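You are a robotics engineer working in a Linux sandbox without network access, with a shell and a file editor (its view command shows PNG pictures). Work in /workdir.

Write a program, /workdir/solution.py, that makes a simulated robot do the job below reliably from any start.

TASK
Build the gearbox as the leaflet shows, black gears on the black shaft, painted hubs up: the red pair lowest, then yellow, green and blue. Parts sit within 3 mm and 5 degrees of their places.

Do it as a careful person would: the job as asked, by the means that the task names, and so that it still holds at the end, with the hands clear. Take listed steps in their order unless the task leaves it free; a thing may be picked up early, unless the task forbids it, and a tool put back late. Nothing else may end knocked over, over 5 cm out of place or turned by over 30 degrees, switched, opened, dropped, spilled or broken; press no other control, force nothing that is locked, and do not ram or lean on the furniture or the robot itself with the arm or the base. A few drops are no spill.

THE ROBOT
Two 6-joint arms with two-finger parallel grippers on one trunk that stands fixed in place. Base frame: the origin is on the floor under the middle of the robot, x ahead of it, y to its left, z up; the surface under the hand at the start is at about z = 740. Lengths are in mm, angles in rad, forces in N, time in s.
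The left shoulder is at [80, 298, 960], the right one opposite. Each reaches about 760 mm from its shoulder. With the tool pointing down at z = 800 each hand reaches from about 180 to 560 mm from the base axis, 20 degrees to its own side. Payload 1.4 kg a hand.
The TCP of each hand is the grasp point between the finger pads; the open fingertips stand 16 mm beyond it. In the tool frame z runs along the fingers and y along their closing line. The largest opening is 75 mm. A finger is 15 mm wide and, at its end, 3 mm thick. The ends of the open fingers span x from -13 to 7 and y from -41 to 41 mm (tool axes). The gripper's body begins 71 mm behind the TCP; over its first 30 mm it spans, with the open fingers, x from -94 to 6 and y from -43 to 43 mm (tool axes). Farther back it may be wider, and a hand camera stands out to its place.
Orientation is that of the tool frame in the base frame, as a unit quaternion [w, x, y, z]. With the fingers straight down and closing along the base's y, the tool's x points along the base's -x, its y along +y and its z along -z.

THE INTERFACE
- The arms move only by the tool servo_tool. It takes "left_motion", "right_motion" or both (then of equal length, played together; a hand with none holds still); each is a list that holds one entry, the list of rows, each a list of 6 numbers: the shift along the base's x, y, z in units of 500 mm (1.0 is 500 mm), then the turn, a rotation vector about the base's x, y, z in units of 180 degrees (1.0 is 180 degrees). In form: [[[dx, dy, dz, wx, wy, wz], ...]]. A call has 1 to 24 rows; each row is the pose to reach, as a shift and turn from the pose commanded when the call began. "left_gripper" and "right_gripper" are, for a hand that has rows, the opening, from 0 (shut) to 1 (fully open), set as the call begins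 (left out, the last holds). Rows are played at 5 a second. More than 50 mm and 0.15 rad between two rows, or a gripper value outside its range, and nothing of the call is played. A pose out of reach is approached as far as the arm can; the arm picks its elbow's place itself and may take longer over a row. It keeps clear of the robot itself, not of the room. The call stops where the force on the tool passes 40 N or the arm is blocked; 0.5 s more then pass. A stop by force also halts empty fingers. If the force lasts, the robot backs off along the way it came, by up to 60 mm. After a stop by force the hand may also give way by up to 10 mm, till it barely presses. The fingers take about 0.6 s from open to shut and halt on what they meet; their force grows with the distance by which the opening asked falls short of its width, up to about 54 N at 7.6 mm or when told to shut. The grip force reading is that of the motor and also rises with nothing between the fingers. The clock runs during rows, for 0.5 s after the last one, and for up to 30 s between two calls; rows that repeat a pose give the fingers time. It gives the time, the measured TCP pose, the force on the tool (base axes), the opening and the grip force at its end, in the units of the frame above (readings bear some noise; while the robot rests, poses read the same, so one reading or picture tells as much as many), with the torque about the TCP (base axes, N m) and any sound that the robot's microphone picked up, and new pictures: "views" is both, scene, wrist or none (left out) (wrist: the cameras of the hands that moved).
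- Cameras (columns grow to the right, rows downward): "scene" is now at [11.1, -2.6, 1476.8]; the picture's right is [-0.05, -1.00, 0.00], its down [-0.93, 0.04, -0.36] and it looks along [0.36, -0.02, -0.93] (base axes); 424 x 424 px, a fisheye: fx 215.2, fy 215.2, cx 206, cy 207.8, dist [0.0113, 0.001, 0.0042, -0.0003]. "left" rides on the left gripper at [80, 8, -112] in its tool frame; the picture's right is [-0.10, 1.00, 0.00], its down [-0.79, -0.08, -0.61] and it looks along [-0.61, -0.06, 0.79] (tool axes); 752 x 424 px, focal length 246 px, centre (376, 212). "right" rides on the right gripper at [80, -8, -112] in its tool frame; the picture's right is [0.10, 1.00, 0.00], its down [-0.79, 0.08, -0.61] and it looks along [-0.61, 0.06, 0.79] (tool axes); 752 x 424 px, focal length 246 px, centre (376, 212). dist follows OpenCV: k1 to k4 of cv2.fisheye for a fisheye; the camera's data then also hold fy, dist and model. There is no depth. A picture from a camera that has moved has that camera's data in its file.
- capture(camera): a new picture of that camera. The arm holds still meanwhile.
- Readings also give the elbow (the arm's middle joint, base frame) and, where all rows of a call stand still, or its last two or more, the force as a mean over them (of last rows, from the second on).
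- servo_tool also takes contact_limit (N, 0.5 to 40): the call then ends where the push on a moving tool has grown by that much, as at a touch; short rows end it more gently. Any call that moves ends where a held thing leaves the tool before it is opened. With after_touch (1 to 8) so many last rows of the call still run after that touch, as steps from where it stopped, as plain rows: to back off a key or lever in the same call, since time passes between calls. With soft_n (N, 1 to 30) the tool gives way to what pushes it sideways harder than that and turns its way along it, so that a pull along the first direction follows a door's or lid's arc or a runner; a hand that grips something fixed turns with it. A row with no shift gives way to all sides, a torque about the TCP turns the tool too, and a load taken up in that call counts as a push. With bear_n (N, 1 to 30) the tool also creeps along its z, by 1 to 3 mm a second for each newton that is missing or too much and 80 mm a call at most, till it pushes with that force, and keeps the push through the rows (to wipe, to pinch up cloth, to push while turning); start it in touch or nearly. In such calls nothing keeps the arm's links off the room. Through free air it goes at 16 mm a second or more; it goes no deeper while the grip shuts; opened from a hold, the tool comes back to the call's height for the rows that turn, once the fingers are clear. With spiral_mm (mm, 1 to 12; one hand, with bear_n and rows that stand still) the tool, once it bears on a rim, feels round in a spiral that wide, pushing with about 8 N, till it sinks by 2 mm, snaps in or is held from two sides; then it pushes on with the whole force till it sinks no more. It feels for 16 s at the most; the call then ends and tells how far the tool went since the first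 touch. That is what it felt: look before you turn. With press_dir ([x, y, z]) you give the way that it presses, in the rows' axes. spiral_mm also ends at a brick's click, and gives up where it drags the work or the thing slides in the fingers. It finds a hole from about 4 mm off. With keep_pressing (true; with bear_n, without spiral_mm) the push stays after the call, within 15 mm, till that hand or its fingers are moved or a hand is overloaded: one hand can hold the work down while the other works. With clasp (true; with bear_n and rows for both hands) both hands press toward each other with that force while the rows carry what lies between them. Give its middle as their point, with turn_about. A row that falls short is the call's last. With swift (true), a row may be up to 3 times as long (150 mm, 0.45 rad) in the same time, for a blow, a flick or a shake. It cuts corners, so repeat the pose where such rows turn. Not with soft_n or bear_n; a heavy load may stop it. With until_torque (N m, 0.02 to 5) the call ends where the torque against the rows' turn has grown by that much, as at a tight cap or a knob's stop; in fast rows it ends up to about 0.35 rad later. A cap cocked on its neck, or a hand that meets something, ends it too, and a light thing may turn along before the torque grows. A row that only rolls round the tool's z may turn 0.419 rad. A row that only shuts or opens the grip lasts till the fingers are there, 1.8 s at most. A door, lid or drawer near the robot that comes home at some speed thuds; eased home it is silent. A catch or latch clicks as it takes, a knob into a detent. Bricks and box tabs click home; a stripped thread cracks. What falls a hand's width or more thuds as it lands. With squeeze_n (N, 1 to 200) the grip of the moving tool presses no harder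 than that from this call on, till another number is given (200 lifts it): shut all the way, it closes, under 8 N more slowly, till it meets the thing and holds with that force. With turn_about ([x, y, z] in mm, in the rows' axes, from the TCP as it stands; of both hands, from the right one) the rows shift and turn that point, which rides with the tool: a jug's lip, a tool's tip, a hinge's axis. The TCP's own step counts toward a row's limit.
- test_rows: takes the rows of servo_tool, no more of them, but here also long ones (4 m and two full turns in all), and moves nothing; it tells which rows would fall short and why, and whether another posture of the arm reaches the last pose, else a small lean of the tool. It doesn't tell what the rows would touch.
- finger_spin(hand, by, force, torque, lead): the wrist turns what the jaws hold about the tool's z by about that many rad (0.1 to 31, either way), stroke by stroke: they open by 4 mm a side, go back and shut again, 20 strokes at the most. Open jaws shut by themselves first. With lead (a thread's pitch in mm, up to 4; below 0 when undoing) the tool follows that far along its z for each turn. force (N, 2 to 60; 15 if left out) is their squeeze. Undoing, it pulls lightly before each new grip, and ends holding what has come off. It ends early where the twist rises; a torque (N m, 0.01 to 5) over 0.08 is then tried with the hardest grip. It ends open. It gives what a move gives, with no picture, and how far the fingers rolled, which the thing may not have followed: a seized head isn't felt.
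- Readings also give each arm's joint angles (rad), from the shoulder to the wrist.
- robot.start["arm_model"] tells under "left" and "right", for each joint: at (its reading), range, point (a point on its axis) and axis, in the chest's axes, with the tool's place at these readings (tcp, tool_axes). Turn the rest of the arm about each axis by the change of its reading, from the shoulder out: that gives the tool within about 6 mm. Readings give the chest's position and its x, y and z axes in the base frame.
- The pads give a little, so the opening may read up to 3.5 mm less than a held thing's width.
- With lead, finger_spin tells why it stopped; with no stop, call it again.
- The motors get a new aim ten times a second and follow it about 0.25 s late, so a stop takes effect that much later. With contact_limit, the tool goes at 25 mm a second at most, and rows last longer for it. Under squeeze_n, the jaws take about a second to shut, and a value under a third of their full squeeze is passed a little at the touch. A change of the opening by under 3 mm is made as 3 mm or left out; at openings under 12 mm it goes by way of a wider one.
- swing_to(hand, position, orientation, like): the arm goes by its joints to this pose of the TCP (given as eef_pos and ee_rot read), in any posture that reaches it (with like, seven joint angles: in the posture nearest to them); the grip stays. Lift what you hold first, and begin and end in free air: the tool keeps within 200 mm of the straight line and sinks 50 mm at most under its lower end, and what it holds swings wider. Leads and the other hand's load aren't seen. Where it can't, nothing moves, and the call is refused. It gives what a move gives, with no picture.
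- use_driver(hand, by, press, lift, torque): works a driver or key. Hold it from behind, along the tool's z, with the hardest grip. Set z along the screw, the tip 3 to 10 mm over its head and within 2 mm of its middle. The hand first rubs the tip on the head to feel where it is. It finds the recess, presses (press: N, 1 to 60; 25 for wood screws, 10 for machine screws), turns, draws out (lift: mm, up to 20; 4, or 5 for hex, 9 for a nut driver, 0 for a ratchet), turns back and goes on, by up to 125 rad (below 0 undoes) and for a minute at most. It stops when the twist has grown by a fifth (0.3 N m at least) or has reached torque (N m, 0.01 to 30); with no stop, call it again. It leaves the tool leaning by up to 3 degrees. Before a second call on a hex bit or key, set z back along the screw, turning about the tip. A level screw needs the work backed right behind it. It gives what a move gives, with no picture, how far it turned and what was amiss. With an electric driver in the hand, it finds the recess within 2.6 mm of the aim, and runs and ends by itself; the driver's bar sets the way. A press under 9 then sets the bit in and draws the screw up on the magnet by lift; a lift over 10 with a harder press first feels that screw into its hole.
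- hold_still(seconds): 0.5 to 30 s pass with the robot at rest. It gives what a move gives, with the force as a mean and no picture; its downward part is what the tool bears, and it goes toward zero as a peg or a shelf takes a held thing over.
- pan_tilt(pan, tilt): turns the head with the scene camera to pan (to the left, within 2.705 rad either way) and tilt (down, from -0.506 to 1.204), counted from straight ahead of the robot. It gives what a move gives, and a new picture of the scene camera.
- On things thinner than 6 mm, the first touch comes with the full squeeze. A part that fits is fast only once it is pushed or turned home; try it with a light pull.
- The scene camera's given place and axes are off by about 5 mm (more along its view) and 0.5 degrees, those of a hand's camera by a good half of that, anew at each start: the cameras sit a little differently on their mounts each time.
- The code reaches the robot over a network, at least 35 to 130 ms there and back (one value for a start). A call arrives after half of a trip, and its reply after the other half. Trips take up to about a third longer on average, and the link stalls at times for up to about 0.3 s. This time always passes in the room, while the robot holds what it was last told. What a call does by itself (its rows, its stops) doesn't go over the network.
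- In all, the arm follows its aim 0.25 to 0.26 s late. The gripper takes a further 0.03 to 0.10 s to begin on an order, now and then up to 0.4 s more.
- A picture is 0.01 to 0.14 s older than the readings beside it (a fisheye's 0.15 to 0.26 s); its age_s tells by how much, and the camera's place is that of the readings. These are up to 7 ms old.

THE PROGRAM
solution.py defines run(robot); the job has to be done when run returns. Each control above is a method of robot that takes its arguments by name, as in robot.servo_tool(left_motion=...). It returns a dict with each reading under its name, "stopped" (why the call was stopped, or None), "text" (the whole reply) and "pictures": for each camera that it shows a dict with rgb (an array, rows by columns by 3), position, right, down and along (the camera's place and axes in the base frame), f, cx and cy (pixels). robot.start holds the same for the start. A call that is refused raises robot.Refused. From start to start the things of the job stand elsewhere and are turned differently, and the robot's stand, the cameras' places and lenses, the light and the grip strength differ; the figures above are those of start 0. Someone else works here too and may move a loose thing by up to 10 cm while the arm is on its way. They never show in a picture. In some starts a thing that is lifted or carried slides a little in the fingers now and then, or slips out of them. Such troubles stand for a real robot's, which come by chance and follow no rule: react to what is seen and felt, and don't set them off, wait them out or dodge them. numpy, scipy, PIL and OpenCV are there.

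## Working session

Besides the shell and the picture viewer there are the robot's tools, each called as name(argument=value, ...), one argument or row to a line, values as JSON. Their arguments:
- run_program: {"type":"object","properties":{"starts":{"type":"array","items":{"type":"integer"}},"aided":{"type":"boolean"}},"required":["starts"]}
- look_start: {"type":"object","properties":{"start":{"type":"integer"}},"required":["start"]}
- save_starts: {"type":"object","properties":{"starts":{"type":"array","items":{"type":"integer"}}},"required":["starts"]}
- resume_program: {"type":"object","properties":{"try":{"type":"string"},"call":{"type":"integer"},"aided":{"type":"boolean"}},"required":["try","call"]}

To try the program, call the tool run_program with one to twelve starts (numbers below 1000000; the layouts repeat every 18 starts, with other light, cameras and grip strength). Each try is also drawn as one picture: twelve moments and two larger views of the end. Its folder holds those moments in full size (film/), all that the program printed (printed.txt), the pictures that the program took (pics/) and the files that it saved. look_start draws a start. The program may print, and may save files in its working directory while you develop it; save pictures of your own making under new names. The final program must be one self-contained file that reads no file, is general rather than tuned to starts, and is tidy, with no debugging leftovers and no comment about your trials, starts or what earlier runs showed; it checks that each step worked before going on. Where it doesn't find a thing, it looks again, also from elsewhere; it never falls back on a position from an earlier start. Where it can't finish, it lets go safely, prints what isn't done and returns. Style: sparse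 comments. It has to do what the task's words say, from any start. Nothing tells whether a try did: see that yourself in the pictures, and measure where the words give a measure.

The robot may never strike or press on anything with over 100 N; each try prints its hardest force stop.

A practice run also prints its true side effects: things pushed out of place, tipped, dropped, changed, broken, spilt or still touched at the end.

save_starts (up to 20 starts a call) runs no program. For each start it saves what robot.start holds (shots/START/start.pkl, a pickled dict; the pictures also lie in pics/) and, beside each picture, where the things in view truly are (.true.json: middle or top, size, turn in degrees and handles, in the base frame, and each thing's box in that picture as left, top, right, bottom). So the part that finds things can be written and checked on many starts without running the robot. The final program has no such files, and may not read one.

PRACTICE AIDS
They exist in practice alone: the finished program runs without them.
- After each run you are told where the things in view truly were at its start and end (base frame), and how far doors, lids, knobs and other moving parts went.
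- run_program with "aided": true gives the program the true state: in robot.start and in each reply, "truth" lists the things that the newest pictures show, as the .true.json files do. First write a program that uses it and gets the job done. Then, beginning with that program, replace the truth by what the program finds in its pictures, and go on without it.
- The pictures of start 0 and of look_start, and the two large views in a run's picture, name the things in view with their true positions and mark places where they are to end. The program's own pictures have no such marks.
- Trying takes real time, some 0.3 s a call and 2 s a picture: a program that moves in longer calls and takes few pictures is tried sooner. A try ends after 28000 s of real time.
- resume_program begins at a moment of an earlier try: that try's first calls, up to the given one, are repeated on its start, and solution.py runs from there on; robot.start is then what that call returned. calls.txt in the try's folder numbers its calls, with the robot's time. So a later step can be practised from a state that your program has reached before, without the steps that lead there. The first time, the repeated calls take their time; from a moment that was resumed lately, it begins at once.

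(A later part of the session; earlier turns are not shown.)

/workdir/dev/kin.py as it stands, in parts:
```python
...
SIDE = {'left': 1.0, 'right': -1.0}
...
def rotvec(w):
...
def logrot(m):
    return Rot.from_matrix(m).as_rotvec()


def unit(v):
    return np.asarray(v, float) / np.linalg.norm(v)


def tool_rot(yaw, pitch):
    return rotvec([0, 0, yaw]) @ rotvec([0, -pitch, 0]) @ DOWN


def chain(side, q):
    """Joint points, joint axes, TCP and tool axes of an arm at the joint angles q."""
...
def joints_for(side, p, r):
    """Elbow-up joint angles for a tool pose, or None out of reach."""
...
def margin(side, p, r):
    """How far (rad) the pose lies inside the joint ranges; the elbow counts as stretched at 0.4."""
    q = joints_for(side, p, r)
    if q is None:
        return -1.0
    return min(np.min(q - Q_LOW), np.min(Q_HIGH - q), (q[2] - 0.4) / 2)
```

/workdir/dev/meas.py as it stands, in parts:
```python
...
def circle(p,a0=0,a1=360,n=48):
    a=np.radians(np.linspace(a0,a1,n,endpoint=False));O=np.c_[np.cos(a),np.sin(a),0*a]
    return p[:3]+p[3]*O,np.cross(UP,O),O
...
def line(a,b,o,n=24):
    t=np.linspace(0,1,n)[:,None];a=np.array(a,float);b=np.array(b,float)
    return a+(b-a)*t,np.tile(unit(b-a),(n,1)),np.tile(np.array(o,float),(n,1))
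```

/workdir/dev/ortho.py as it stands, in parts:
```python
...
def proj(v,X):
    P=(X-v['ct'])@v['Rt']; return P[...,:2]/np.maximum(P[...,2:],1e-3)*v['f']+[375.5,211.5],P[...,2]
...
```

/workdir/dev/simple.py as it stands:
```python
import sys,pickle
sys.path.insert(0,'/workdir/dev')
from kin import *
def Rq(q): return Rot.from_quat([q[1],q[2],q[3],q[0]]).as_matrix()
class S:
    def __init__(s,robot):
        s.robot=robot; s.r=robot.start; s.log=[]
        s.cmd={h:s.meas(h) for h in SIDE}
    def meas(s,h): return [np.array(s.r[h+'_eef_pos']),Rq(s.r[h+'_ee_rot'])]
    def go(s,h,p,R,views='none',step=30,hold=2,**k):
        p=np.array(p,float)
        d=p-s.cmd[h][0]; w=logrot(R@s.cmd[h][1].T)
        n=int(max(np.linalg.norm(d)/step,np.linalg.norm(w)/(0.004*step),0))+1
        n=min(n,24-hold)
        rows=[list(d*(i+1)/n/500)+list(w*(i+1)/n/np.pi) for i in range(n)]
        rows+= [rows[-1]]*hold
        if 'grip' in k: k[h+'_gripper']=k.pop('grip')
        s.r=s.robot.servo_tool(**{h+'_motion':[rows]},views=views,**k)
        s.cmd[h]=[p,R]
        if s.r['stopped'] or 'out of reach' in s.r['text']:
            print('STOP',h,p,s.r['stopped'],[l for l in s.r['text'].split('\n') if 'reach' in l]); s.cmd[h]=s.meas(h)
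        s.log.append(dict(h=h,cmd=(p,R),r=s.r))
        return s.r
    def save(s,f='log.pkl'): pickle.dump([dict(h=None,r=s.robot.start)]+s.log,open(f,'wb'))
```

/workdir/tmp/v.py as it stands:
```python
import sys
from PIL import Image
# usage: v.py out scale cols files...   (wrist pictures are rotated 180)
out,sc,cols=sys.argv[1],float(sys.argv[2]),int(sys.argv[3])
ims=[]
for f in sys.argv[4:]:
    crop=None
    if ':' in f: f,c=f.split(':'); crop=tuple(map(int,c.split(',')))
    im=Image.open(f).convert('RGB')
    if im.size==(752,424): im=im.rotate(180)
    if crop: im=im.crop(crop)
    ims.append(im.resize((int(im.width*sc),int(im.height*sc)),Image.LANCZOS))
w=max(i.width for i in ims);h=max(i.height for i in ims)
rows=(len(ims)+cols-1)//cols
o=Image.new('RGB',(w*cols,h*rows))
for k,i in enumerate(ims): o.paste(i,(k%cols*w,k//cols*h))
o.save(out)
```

```bash
cd /workdir; cat > solution.py <<'E'
import sys; sys.path.insert(0,'/workdir/dev')
from simple import *
r_=np.radians
def run(robot):
    s=S(robot)
    s.go('left',[380,200,950],tool_rot(0,r_(10)))
    for g in (1,.75,.5,.25,0):
        s.go('left',[380,200,950],tool_rot(0,r_(10)),grip=g,hold=5,views='wrist')
    s.go('right',[400,-100,1000],tool_rot(r_(70),r_(20)))
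    for g in (1,.75,.5,.25,0):
        s.go('right',[400,-100,1000],tool_rot(r_(70),r_(20)),grip=g,hold=5,views='wrist')
    s.go('right',[400,-60,1040],tool_rot(r_(90),r_(35)),grip=1)
    for g in (1,0):
      for yaw,pitch in((0,0),(45,0),(90,0),(-45,0),(-90,0),(0,35),(90,35),(-90,35)):
        p=np.array([400,150,900]);R=tool_rot(r_(yaw),r_(pitch))
        if margin(1,p,R)<.03: print('skip',yaw,pitch);continue
        s.go('left',p,R,grip=g,hold=5)
        s.r=robot.capture(camera='right'); s.log.append(dict(h='right',cmd=None,r=s.r))
    print(s.r['text'],s.r.keys())
    s.save()
E
```

```text
(no output)
```

run_program(
  starts=[0],
)

```text
start 0: the program ran to its end; ended at 83 s after 41 calls; force stops 0; side effects: none; picture: runs/005_start0/film.png
truly, at the start (base frame, mm): ball bearing middle [348.0, 295.0, 759.0], turned 147.0 degrees; main shaft middle [624.0, 210.0, 804.0], turned -90.0 degrees; thrust washer middle [624.0, 285.0, 763.0], turned -90.0 degrees; dowel pin middle [506.0, 290.0, 765.0], turned 117.0 degrees; ball bearing middle [348.0, -16.0, 759.0], turned -30.0 degrees; output shaft middle [624.0, -90.0, 801.0], turned -90.0 degrees; thrust washer middle [624.0, -165.0, 763.0], turned -90.0 degrees; dowel pin middle [656.0, -164.0, 765.0], turned -122.0 degrees; smallest black gear middle [457.0, 327.0, 760.0], turned -16.0 degrees; largest silver gear middle [457.0, -227.0, 760.0], turned 23.0 degrees; small black gear middle [589.0, 381.0, 760.0], turned 66.0 degrees; large silver gear middle [570.0, -304.0, 760.0], turned 147.0 degrees; large black gear middle [353.0, 234.0, 760.0], turned -56.0 degrees; small silver gear middle [554.0, -109.0, 760.0], turned -110.0 degrees; largest black gear middle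 [377.0, 127.0, 760.0], turned -127.0 degrees; smallest silver gear middle [400.0, -94.0, 760.0], turned -107.0 degrees
truly, at the end (base frame, mm): ball bearing middle [348.0, 295.0, 759.0], turned 147.0 degrees; main shaft middle [624.0, 210.0, 804.0], turned -90.0 degrees; thrust washer middle [624.0, 285.0, 763.0], turned -90.0 degrees; dowel pin middle [506.0, 290.0, 765.0], turned 117.0 degrees; ball bearing middle [348.0, -16.0, 759.0], turned -30.0 degrees; output shaft middle [624.0, -90.0, 801.0], turned -90.0 degrees; thrust washer middle [624.0, -165.0, 763.0], turned -90.0 degrees; dowel pin middle [656.0, -164.0, 765.0], turned -122.0 degrees; smallest black gear middle [457.0, 327.0, 760.0], turned -16.0 degrees; largest silver gear middle [457.0, -227.0, 760.0], turned 23.0 degrees; small black gear middle [589.0, 381.0, 760.0], turned 66.0 degrees; large silver gear middle [570.0, -304.0, 760.0], turned 147.0 degrees; large black gear middle [353.0, 234.0, 760.0], turned -56.0 degrees; small silver gear middle [554.0, -109.0, 760.0], turned -110.0 degrees; largest black gear middle [377.0, 127.0, 760.0], turned -127.0 degrees; smallest silver gear middle [400.0, -94.0, 760.0], turned -107.0 degrees
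skip 90 35
skip 90 35
taken dict_keys(['stopped', 'text', 'taken', 'pictures'])
```

```bash
cd /workdir; P=runs/005_start0/pics; ls $P/*.png | sed "s#$P/##" | tr '\n' ' '; python3 tmp/v.py tmp/a.png 0.66 3 $(ls $P/*_right.png | tail -16| head -12); python3 -c "
import cv2,numpy as np
a=cv2.imread('tmp/a.png');cv2.imwrite('tmp/a.png',(255*(a/255)**.6).astype(np.uint8))"
```

```text
000_left.png 000_right.png 000_scene.png 002_left.png 003_left.png 005_left.png 006_left.png 007_left.png 010_right.png 012_right.png 013_right.png 014_right.png 016_right.png 020_right.png 022_right.png 025_right.png 028_right.png 030_right.png 033_right.png 035_right.png 038_right.png 040_right.png 043_right.png 046_right.png 048_right.png 051_right.png 053_right.png 
```

View /workdir/tmp/a.png

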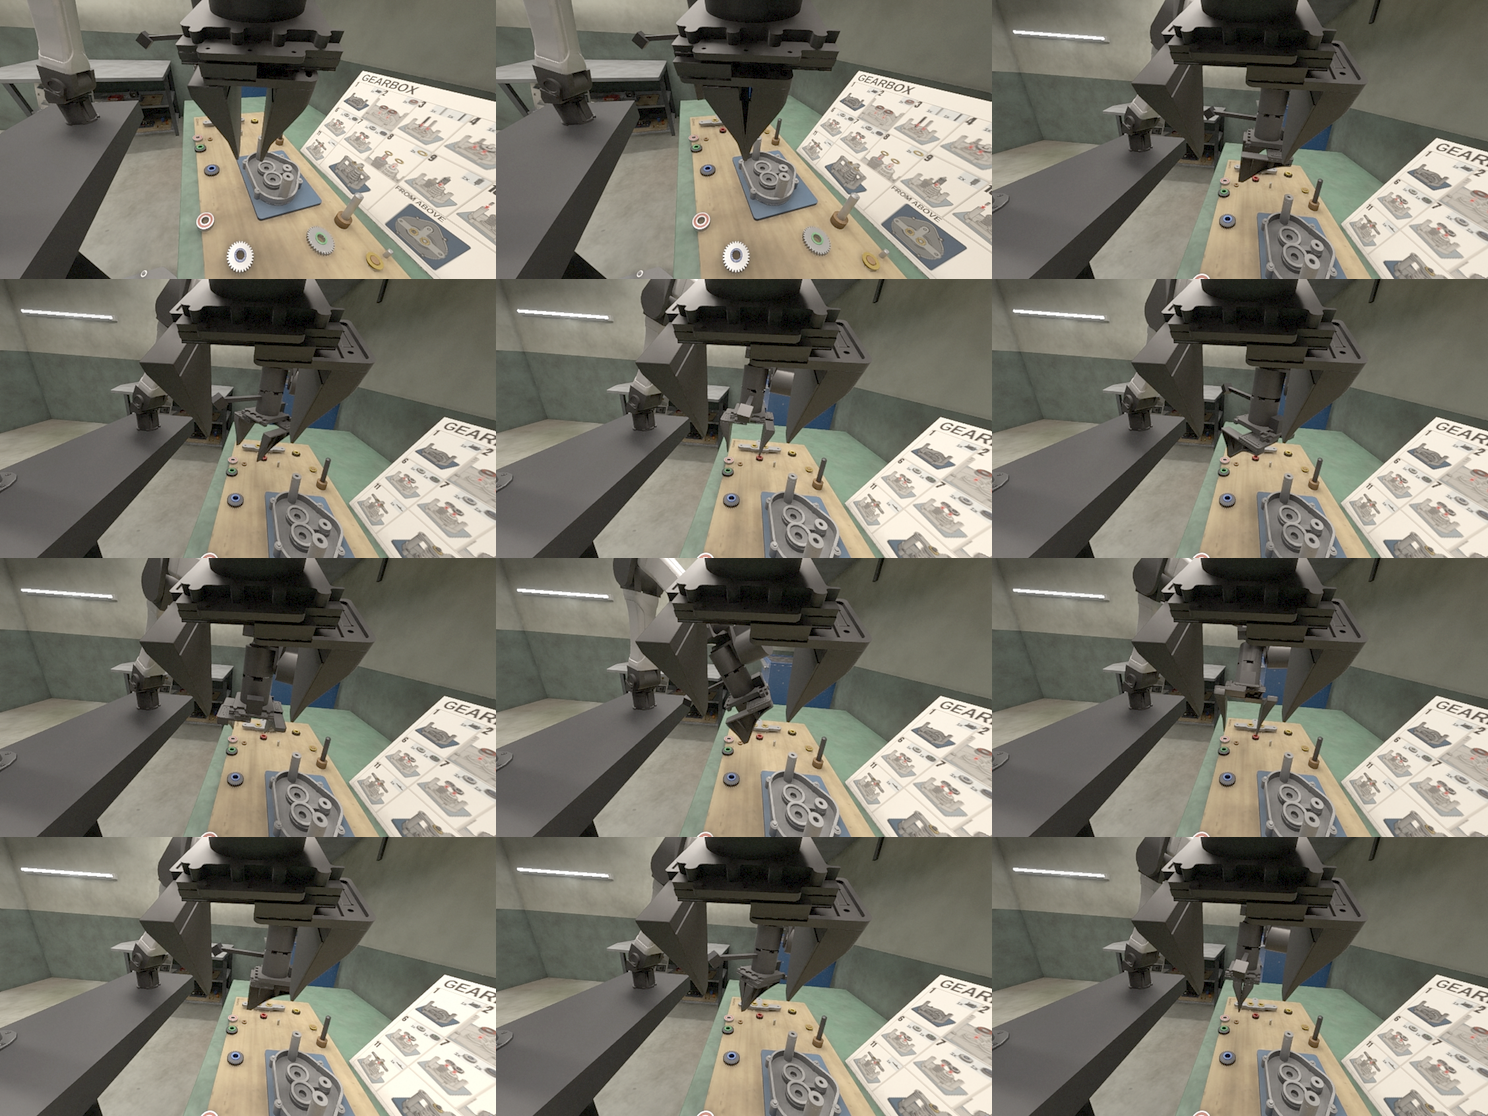

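```bash
cd /workdir; cat > solution.py <<'E'
import sys; sys.path.insert(0,'/workdir/dev')
from simple import *
r_=np.radians
def run(robot):
    s=S(robot)
    s.go('left',[380,200,950],tool_rot(0,r_(10)))
    s.go('right',[400,-150,1050],tool_rot(r_(70),r_(30)))
    s.go('right',[400,-30,1110],tool_rot(r_(90),r_(35)),grip=1)
    for g,yaw,pitch,p in((1,0,0,[440,120,880]),(1,90,0,[430,130,880]),(1,-90,0,[400,70,880]),(0,0,0,[440,120,880]),(0,90,0,[430,130,880]),(0,-90,0,[400,70,880]),(1,0,35,[470,120,900])):
        p=np.array(p);R=tool_rot(r_(yaw),r_(pitch))
        if margin(1,p,R)<.03: print('skip',yaw,pitch);continue
        s.go('left',p,R,grip=g,hold=5); rr=s.r
        s.r={**rr,**robot.capture(camera='right')}; s.log.append(dict(h='right',cmd=None,r=s.r))
    s.save()
E
cat > tmp/g1.py <<'E'
import sys; sys.path.insert(0,'dev')
from ortho import *
from simple import Rq
log=pickle.load(open(sys.argv[1]+'/log.pkl','rb'));ims=[]
for l in log[1:]:
    r=l['r']
    if l.get('cmd') is not None: continue
    p=r['pictures']['right'];v=dict(ct=p['position'],Rt=np.array([p['right'],p['down'],p['along']]).T,f=p['f'])
    t=np.array(r['left_eef_pos']);R=Rq(r['left_ee_rot'])
    u=proj(v,t+R@[0,0,-80])[0].astype(int)
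    im=(255*(p['rgb']/255)**.55).astype(np.uint8);im=cv2.getRectSubPix(im,(230,200),(float(u[0]),float(u[1])))[::-1,::-1]
    ims.append(cv2.resize(im,None,fx=2.2,fy=2.2,interpolation=cv2.INTER_CUBIC))
save('tmp/a.png',np.vstack([np.hstack(ims[:3]),np.hstack(ims[3:6])]))
E
```

```text
(no output)
```

run_program(
  starts=[0],
)

```text
start 0: the program crashed; ended at 14 s after 8 calls; force stops 0; side effects: none; picture: runs/006_start0/film.png
truly, at the start (base frame, mm): ball bearing middle [348.0, 295.0, 759.0], turned 147.0 degrees; main shaft middle [624.0, 210.0, 804.0], turned -90.0 degrees; thrust washer middle [624.0, 285.0, 763.0], turned -90.0 degrees; dowel pin middle [506.0, 290.0, 765.0], turned 117.0 degrees; ball bearing middle [348.0, -16.0, 759.0], turned -30.0 degrees; output shaft middle [624.0, -90.0, 801.0], turned -90.0 degrees; thrust washer middle [624.0, -165.0, 763.0], turned -90.0 degrees; dowel pin middle [656.0, -164.0, 765.0], turned -122.0 degrees; smallest black gear middle [457.0, 327.0, 760.0], turned -16.0 degrees; largest silver gear middle [457.0, -227.0, 760.0], turned 23.0 degrees; small black gear middle [589.0, 381.0, 760.0], turned 66.0 degrees; large silver gear middle [570.0, -304.0, 760.0], turned 147.0 degrees; large black gear middle [353.0, 234.0, 760.0], turned -56.0 degrees; small silver gear middle [554.0, -109.0, 760.0], turned -110.0 degrees; largest black gear middle [377.0, 127.0, 760.0], turned -127.0 degrees; smallest silver gear middle [400.0, -94.0, 760.0], turned -107.0 degrees
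truly, at the end (base frame, mm): ball bearing middle [348.0, 295.0, 759.0], turned 147.0 degrees; main shaft middle [624.0, 210.0, 804.0], turned -90.0 degrees; thrust washer middle [624.0, 285.0, 763.0], turned -90.0 degrees; dowel pin middle [506.0, 290.0, 765.0], turned 117.0 degrees; ball bearing middle [348.0, -16.0, 759.0], turned -30.0 degrees; output shaft middle [624.0, -90.0, 801.0], turned -90.0 degrees; thrust washer middle [624.0, -165.0, 763.0], turned -90.0 degrees; dowel pin middle [656.0, -164.0, 765.0], turned -122.0 degrees; smallest black gear middle [457.0, 327.0, 760.0], turned -16.0 degrees; largest silver gear middle [457.0, -227.0, 760.0], turned 23.0 degrees; small black gear middle [589.0, 381.0, 760.0], turned 66.0 degrees; large silver gear middle [570.0, -304.0, 760.0], turned 147.0 degrees; large black gear middle [353.0, 234.0, 760.0], turned -56.0 degrees; small silver gear middle [554.0, -109.0, 760.0], turned -110.0 degrees; largest black gear middle [377.0, 127.0, 760.0], turned -127.0 degrees; smallest silver gear middle [400.0, -94.0, 760.0], turned -107.0 degrees
STOP right [ 400.  -30. 1110.] None ['right hand out of reach, approached as far as the arm can: row 5 (row 5: joint 4 at its end (1 is at the shoulder); short by 28.0 mm and 0.07 rad)']
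Traceback (most recent call last):
  File "solution.py", line 12, in run
    s.go('left',p,R,grip=g,hold=5); rr=s.r
    ~~~~^^^^^^^^^^^^^^^^^^^^^^^^^^
  File "/workdir/dev/simple.py", line 18, in go
    s.r=s.robot.servo_tool(**{h+'_motion':[rows]},views=views,**k)
        ~~~~~~~~~~~~~~~~~~^^^^^^^^^^^^^^^^^^^^^^^^^^^^^^^^^^^^^^^^
Refused: row 1 steps farther than a row can; nothing moved
```

```bash
cd /workdir; python3 tmp/g1.py runs/006_start0
```

```text
Traceback (most recent call last):
  File "/workdir/tmp/g1.py", line 4, in <module>
    log=pickle.load(open(sys.argv[1]+'/log.pkl','rb'));ims=[]
                    ~~~~^^^^^^^^^^^^^^^^^^^^^^^^^^^^^
FileNotFoundError: [Errno 2] No such file or directory: 'runs/006_start0/log.pkl'
```

View /workdir/tmp/a.png

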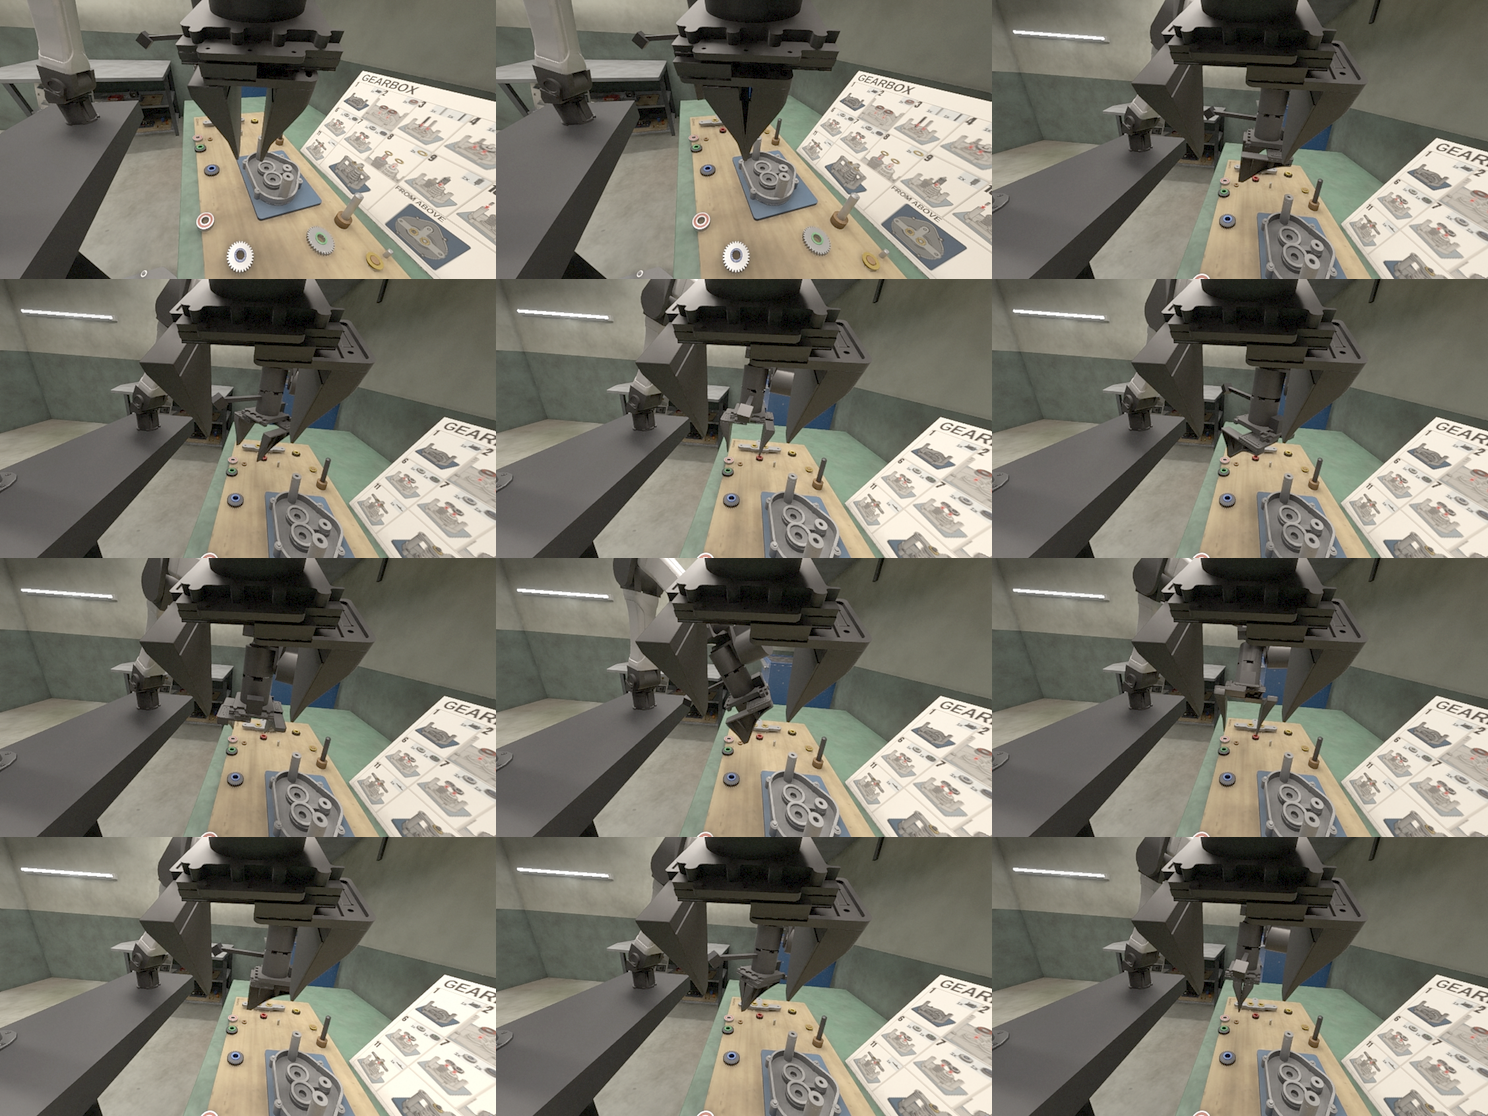

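```bash
cd /workdir; rm tmp/a.png; python3 - <<'E'
s=open('solution.py').read()
s=s.replace("[400,-30,1110],tool_rot(r_(90),r_(35))","[390,-10,1080],tool_rot(r_(90),r_(35))").replace("        s.go('left',p,R,grip","        s.go('left',p,tool_rot(0,0))\n        s.go('left',p,R,grip")
s=s.replace("(1,0,0,[440,120,880]),(1,90,0,[430,130,880]),(1,-90,0,[400,70,880]),(0,0,0,[440,120,880]),(0,90,0,[430,130,880]),(0,-90,0,[400,70,880]),(1,0,35,[470,120,900])","(1,0,0,[380,120,870]),(1,90,0,[390,130,870]),(1,-90,0,[390,130,870]),(0,0,0,[380,120,870]),(0,90,0,[390,130,870]),(0,-90,0,[390,130,870])")
open('solution.py','w').write(s)
E
```

```text
(no output)
```

run_program(
  starts=[0],
)

```text
start 0: the program ran to its end; ended at 46 s after 21 calls; force stops 0; side effects: none; picture: runs/007_start0/film.png
truly, at the start (base frame, mm): ball bearing middle [348.0, 295.0, 759.0], turned 147.0 degrees; main shaft middle [624.0, 210.0, 804.0], turned -90.0 degrees; thrust washer middle [624.0, 285.0, 763.0], turned -90.0 degrees; dowel pin middle [506.0, 290.0, 765.0], turned 117.0 degrees; ball bearing middle [348.0, -16.0, 759.0], turned -30.0 degrees; output shaft middle [624.0, -90.0, 801.0], turned -90.0 degrees; thrust washer middle [624.0, -165.0, 763.0], turned -90.0 degrees; dowel pin middle [656.0, -164.0, 765.0], turned -122.0 degrees; smallest black gear middle [457.0, 327.0, 760.0], turned -16.0 degrees; largest silver gear middle [457.0, -227.0, 760.0], turned 23.0 degrees; small black gear middle [589.0, 381.0, 760.0], turned 66.0 degrees; large silver gear middle [570.0, -304.0, 760.0], turned 147.0 degrees; large black gear middle [353.0, 234.0, 760.0], turned -56.0 degrees; small silver gear middle [554.0, -109.0, 760.0], turned -110.0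 degrees; largest black gear middle [377.0, 127.0, 760.0], turned -127.0 degrees; smallest silver gear middle [400.0, -94.0, 760.0], turned -107.0 degrees
truly, at the end (base frame, mm): ball bearing middle [348.0, 295.0, 759.0], turned 147.0 degrees; main shaft middle [624.0, 210.0, 804.0], turned -90.0 degrees; thrust washer middle [624.0, 285.0, 763.0], turned -90.0 degrees; dowel pin middle [506.0, 290.0, 765.0], turned 117.0 degrees; ball bearing middle [348.0, -16.0, 759.0], turned -30.0 degrees; output shaft middle [624.0, -90.0, 801.0], turned -90.0 degrees; thrust washer middle [624.0, -165.0, 763.0], turned -90.0 degrees; dowel pin middle [656.0, -164.0, 765.0], turned -122.0 degrees; smallest black gear middle [457.0, 327.0, 760.0], turned -16.0 degrees; largest silver gear middle [457.0, -227.0, 760.0], turned 23.0 degrees; small black gear middle [589.0, 381.0, 760.0], turned 66.0 degrees; large silver gear middle [570.0, -304.0, 760.0], turned 147.0 degrees; large black gear middle [353.0, 234.0, 760.0], turned -56.0 degrees; small silver gear middle [554.0, -109.0, 760.0], turned -110.0 degrees; largest black gear middle [377.0, 127.0, 760.0], turned -127.0 degrees; smallest silver gear middle [400.0, -94.0, 760.0], turned -107.0 degrees
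```

```bash
cd /workdir; python3 tmp/g1.py runs/007_start0
```

```text
(no output)
```

View /workdir/tmp/a.png

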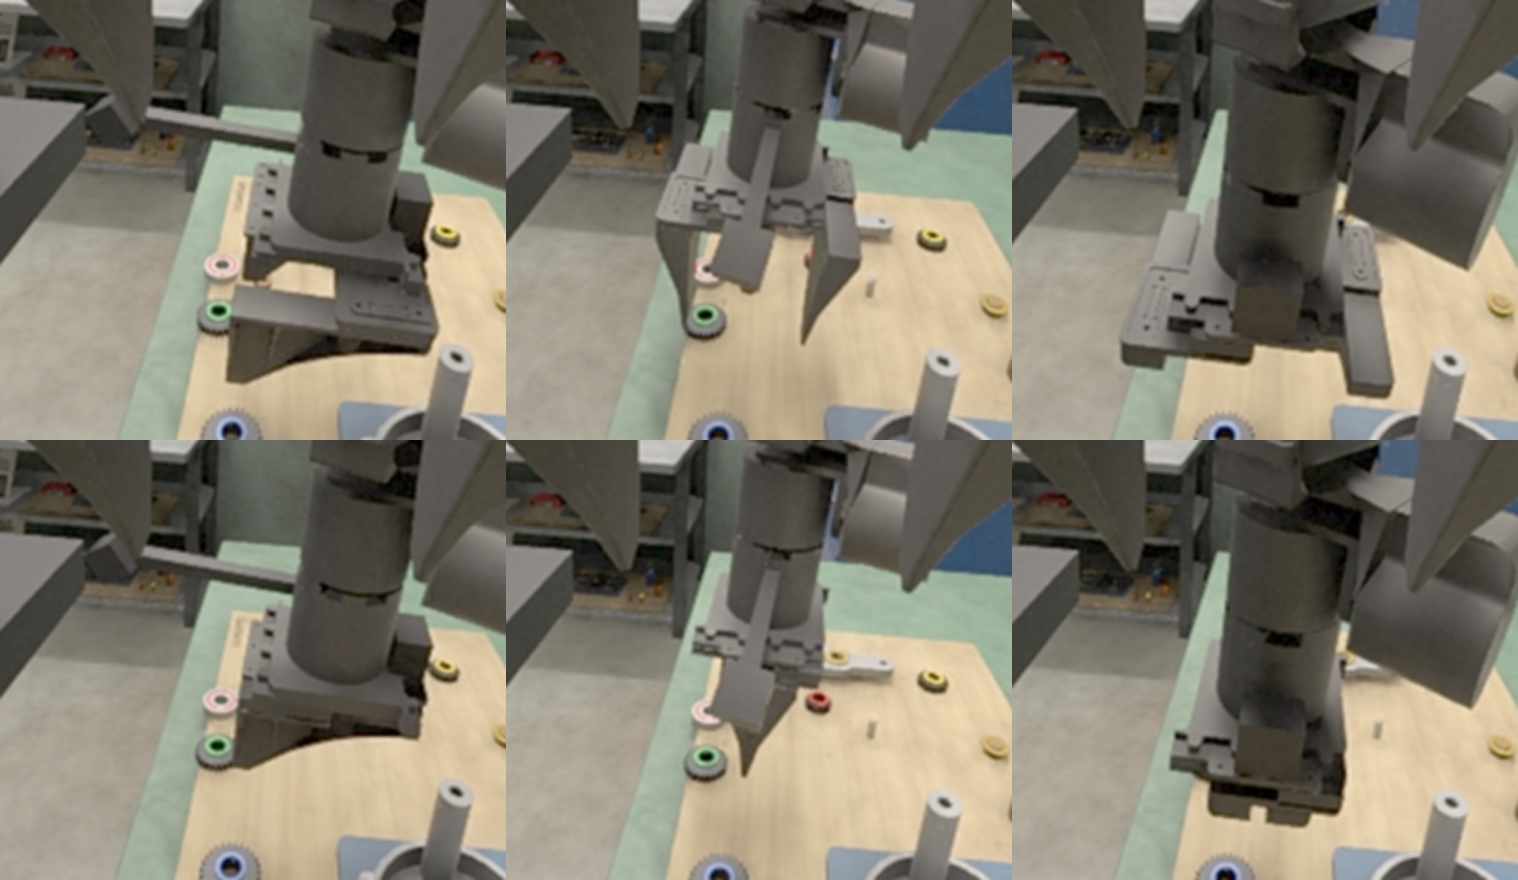

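```bash
cd /workdir; cat > solution.py <<'E'
import sys; sys.path.insert(0,'/workdir/dev')
from simple import *
r_=np.radians
def run(robot):
    s=S(robot)
    for h,p0,R0 in(('left',[519,81,900],tool_rot(r_(-25),r_(25))),('right',[450,-300,830],tool_rot(0,r_(10)))):
        sd=SIDE[h]
        s.go(h,p0,R0,hold=4)
        q0=joints_for(sd,np.array(p0,float),R0)
        for j in range(6):
            for a in (.3,.6,.9,1.2,1.5,1.8,1.5,1.2,.9,.6,.3,0,-.3,-.6,0):
                q=q0.copy();q[j]+=r_(a)*(1.5 if j>2 else .6);_,_,p,R=chain(sd,q)
                s.go(h,p,R,hold=1)
        s.go(h,[380,sd*250,950],tool_rot(0,r_(10)))
    s.go('right',[400,-150,1050],tool_rot(r_(70),r_(30)))
    s.go('right',[390,-10,1080],tool_rot(r_(90),r_(35)),grip=1)
    lean=rotvec([r_(-42),0,0])
    for g,yaw in((1,0),(1,90),(1,-90),(0,0),(0,90),(0,-90)):
        p=np.array([390,70,880]);R=lean@tool_rot(r_(yaw),0)
        if margin(1,p,R)<.03: print('skip',yaw);continue
        s.go('left',p,lean@tool_rot(0,0))
        s.go('left',p,R,grip=g,hold=5); rr=s.r
        s.r={**rr,**robot.capture(camera='right')}; s.log.append(dict(h='right',cmd=None,r=s.r))
    s.save()
E
cat > tmp/f1.py <<'E'
import sys; sys.path.insert(0,'dev')
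from simple import *
np.set_printoptions(suppress=True,precision=2,linewidth=160)
log=pickle.load(open(sys.argv[1]+'/log.pkl','rb'))
def qof(r,h):
    sd=SIDE[h];q=np.delete(r[h+'_joint angles'],2);pts,ax,t,R=chain(sd,q)
    J=np.r_[np.cross(ax,t-pts).T/.1,ax.T/.0008,np.eye(6)/.001]
    return q+np.linalg.lstsq(J,np.r_[(r[h+'_eef_pos']-t)/.1,logrot(Rq(r[h+'_ee_rot'])@R.T)/.0008,np.zeros(6)],rcond=None)[0]
for k0,h in((1,'left'),(93,'right')):
    q0=joints_for(SIDE[h],*log[k0]['cmd']);print(h,q0,np.degrees(qof(log[k0]['r'],h)-q0))
    for j in range(6):
        L=log[k0+1+15*j:k0+16+15*j]
        if j in(0,3) and h=='left': print('cmd ',np.degrees([joints_for(SIDE[h],*l['cmd'])[j]-q0[j] for l in L]))
        print('j',j+1,np.degrees([qof(l['r'],h)[j]-q0[j] for l in L]))
    print(np.degrees(qof(L[-1]['r'],h)-q0), L[-1]['r']['clock']-L[-2]['r']['clock'])
E
```

```text
(no output)
```

run_program(
  starts=[0],
)

```text
start 0: the program ran to its end; ended at 242 s after 204 calls; force stops 0; side effects: none; picture: runs/008_start0/film.png
truly, at the start (base frame, mm): ball bearing middle [348.0, 295.0, 759.0], turned 147.0 degrees; main shaft middle [624.0, 210.0, 804.0], turned -90.0 degrees; thrust washer middle [624.0, 285.0, 763.0], turned -90.0 degrees; dowel pin middle [506.0, 290.0, 765.0], turned 117.0 degrees; ball bearing middle [348.0, -16.0, 759.0], turned -30.0 degrees; output shaft middle [624.0, -90.0, 801.0], turned -90.0 degrees; thrust washer middle [624.0, -165.0, 763.0], turned -90.0 degrees; dowel pin middle [656.0, -164.0, 765.0], turned -122.0 degrees; smallest black gear middle [457.0, 327.0, 760.0], turned -16.0 degrees; largest silver gear middle [457.0, -227.0, 760.0], turned 23.0 degrees; small black gear middle [589.0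, 381.0, 760.0], turned 66.0 degrees; large silver gear middle [570.0, -304.0, 760.0], turned 147.0 degrees; large black gear middle [353.0, 234.0, 760.0], turned -56.0 degrees; small silver gear middle [554.0, -109.0, 760.0], turned -110.0 degrees; largest black gear middle [377.0, 127.0, 760.0], turned -127.0 degrees; smallest silver gear middle [400.0, -94.0, 760.0], turned -107.0 degrees
truly, at the end (base frame, mm): ball bearing middle [348.0, 295.0, 759.0], turned 147.0 degrees; main shaft middle [624.0, 210.0, 804.0], turned -90.0 degrees; thrust washer middle [624.0, 285.0, 763.0], turned -90.0 degrees; dowel pin middle [506.0, 290.0, 765.0], turned 117.0 degrees; ball bearing middle [348.0, -16.0, 759.0], turned -30.0 degrees; output shaft middle [624.0, -90.0, 801.0], turned -90.0 degrees; thrust washer middle [624.0, -165.0, 763.0], turned -90.0 degrees; dowel pin middle [656.0, -164.0, 765.0], turned -122.0 degrees; smallest black gear middle [457.0, 327.0, 760.0], turned -16.0 degrees; largest silver gear middle [457.0, -227.0, 760.0], turned 23.0 degrees; small black gear middle [589.0, 381.0, 760.0], turned 66.0 degrees; large silver gear middle [570.0, -304.0, 760.0], turned 147.0 degrees; large black gear middle [353.0, 234.0, 760.0], turned -56.0 degrees; small silver gear middle [554.0, -109.0, 760.0], turned -110.0 degrees; largest black gear middle [377.0, 127.0, 760.0], turned -127.0 degrees; smallest silver gear middle [400.0, -94.0, 760.0], turned -107.0 degrees
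```

```bash
cd /workdir; python3 tmp/f1.py runs/008_start0; rm tmp/a.png; sed -i 's/\[0,0,-80\]/[-10,0,-50]/; s/(230,200)/(200,170)/; s/2\.2/2.5/g' tmp/g1.py; python3 tmp/g1.py runs/008_start0
```

```text
left [0.45 0.73 1.17 0.81 1.57 0.01] [-0.04  0.13 -0.53  0.82 -0.38  0.33]
cmd  [ 0.18  0.36  0.54  0.72  0.9   1.08  0.9   0.72  0.54  0.36  0.18  0.   -0.18 -0.36  0.  ]
j 1 [ 0.14  0.18  0.4   0.56  0.75  0.93  0.78  0.62  0.55  0.22  0.18 -0.06 -0.26 -0.52 -0.16]
j 2 [ 0.01  0.02  0.44  0.59  0.59  0.6   0.62  0.56  0.6   0.54  0.56  0.44  0.46 -0.08 -0.06]
j 3 [ 0.77  0.93  1.2   1.28  1.59  1.51  1.32  0.78  0.16  0.3  -0.1  -0.14 -0.7  -0.29  0.06]
cmd  [ 0.45  0.9   1.35  1.8   2.25  2.7   2.25  1.8   1.35  0.9   0.45  0.   -0.45 -0.9   0.  ]
j 4 [ 0.08  0.22  0.6   1.12  1.69  2.23  2.31  2.26  2.04  1.82  1.08  0.79  0.17 -0.24 -0.22]
j 5 [-0.19  0.23  0.65  1.09  1.86  1.9   1.91  1.89  1.79  1.46  1.22  0.27  0.33 -0.54 -0.34]
j 6 [ 0.05  0.63  0.64  1.32  1.75  2.21  2.23  1.96  1.97  1.24  0.89  0.47  0.07 -0.64 -0.54]
[ 0.01 -0.01  0.06 -0.12 -0.27 -0.54] 1.0
right [-0.    0.57  1.68  0.72  1.57  0.  ] [ 0.03 -0.01 -0.06  0.37 -0.19 -0.54]
j 1 [ 0.12  0.31  0.48  0.58  0.72  1.17  1.04  0.69  0.61  0.41  0.1   0.03 -0.19 -0.36 -0.03]
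j 2 [0.11 0.26 0.35 0.46 0.92 0.92 0.96 0.89 0.82 0.52 0.54 0.52 0.22 0.05 0.11]
j 3 [ 0.12  0.34  0.52  0.66  1.02  1.02  0.76  0.45  0.32  0.05 -0.   -0.28 -0.28 -0.38 -0.07]
j 4 [ 0.13  0.58  0.81  1.78  1.87  2.19  2.34  2.17  2.13  1.4   0.88  0.82  0.26 -0.53 -0.54]
j 5 [-0.17  0.46  0.96  1.24  1.7   2.32  2.29  2.19  1.6   1.45  0.92  0.25  0.27 -0.32 -0.11]
j 6 [-0.03  0.5   1.06  1.06  1.6   2.19  2.22  2.22  1.98  1.33  1.27  0.58 -0.02  0.01 -0.01]
[-0.03  0.15 -0.15  0.02 -0.22 -0.01] 1.0
```

View /workdir/tmp/a.png

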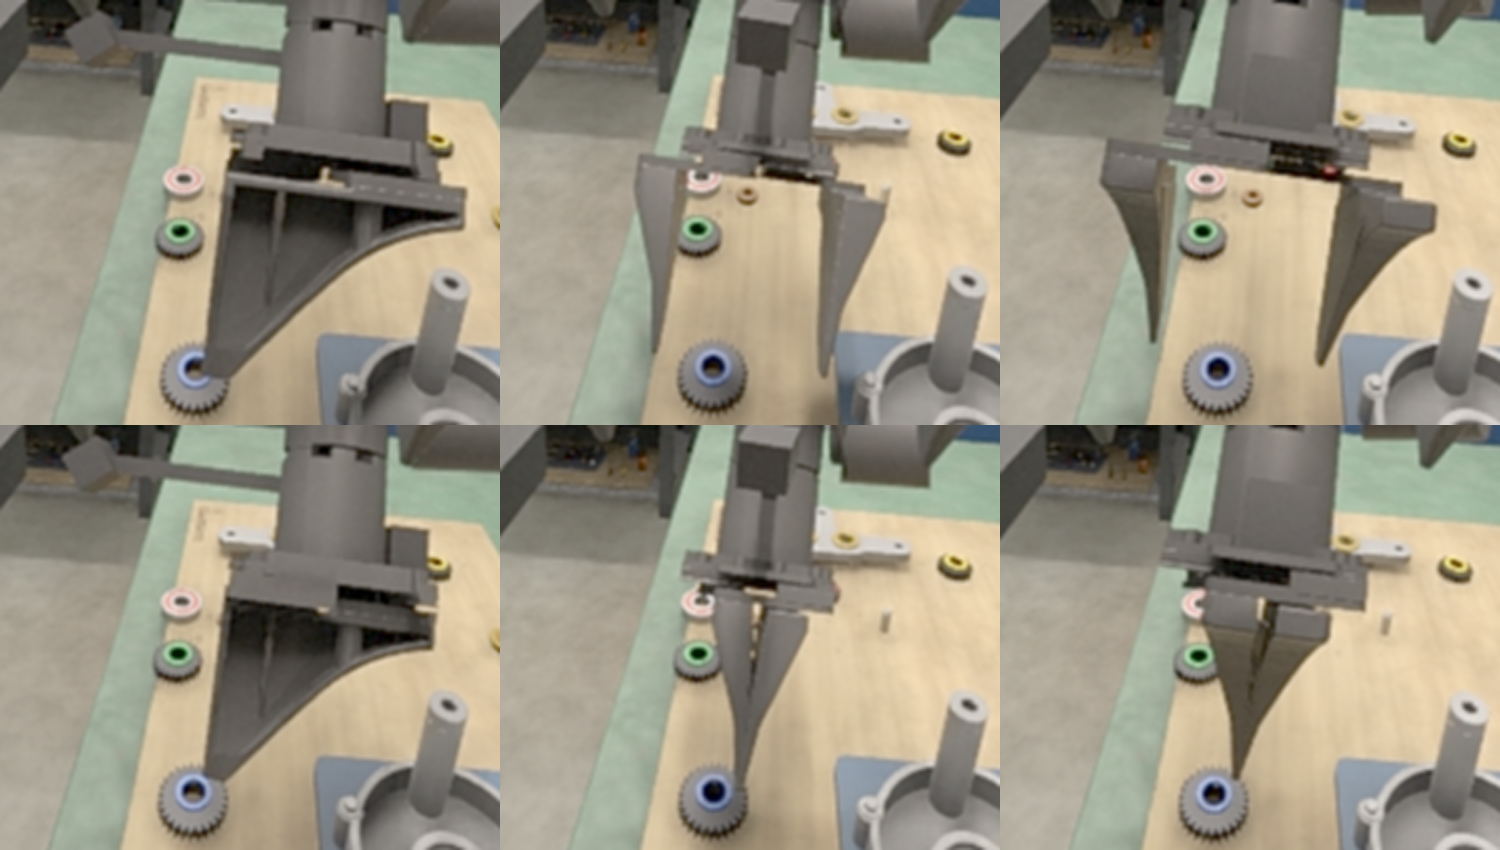

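```bash
cd /workdir; cat > tmp/g2.py <<'E'
import sys; sys.path.insert(0,'dev')
from meas import *
def mount(sd):
    al=unit([-.6095,-.0605*sd,.7905]);rt=unit([-.098*sd,.995,0]);rt=unit(rt-al*(rt@al));return np.array([80,7.9*sd,-111.8]),np.array([rt,np.cross(al,rt),al]).T
log=pickle.load(open('runs/005_start0/log.pkl','rb'));ims=[]
for l in (log[2],log[4],log[6]):
    r=l['r'];p=r['pictures']['left'];c,R=mount(1);v=dict(ct=c,Rt=R,f=p['f']);w=r['left_gripper_width']/2;print(w*2)
    im=cv2.resize((255*(p['rgb'][130:340,230:520]/255)**.5).astype(np.uint8),None,fx=3,fy=3,interpolation=cv2.INTER_CUBIC)
    for s in(1,-1):
        for a,b in(([0,w,16],[-35,w,-25]),([6,w+2,16],[6,w+15,-40]),([6,w,16],[6,w,-40]),([0,w,0],[0,w,0])):
            X=line(a,b if a!=b else np.add(a,.01),[0,0,0],12)[0]*[1,s,1]
            for u in (proj(v,X)[0]-[230,130])*3+1: cv2.circle(im,tuple(np.round(u).astype(int)),1,(255,0,0),-1)
    ims.append(im[::-1,::-1])
save('tmp/a.png',np.hstack(ims[:2]))
E
python3 tmp/g2.py
```

```text
75.0
38.0
0.0
```

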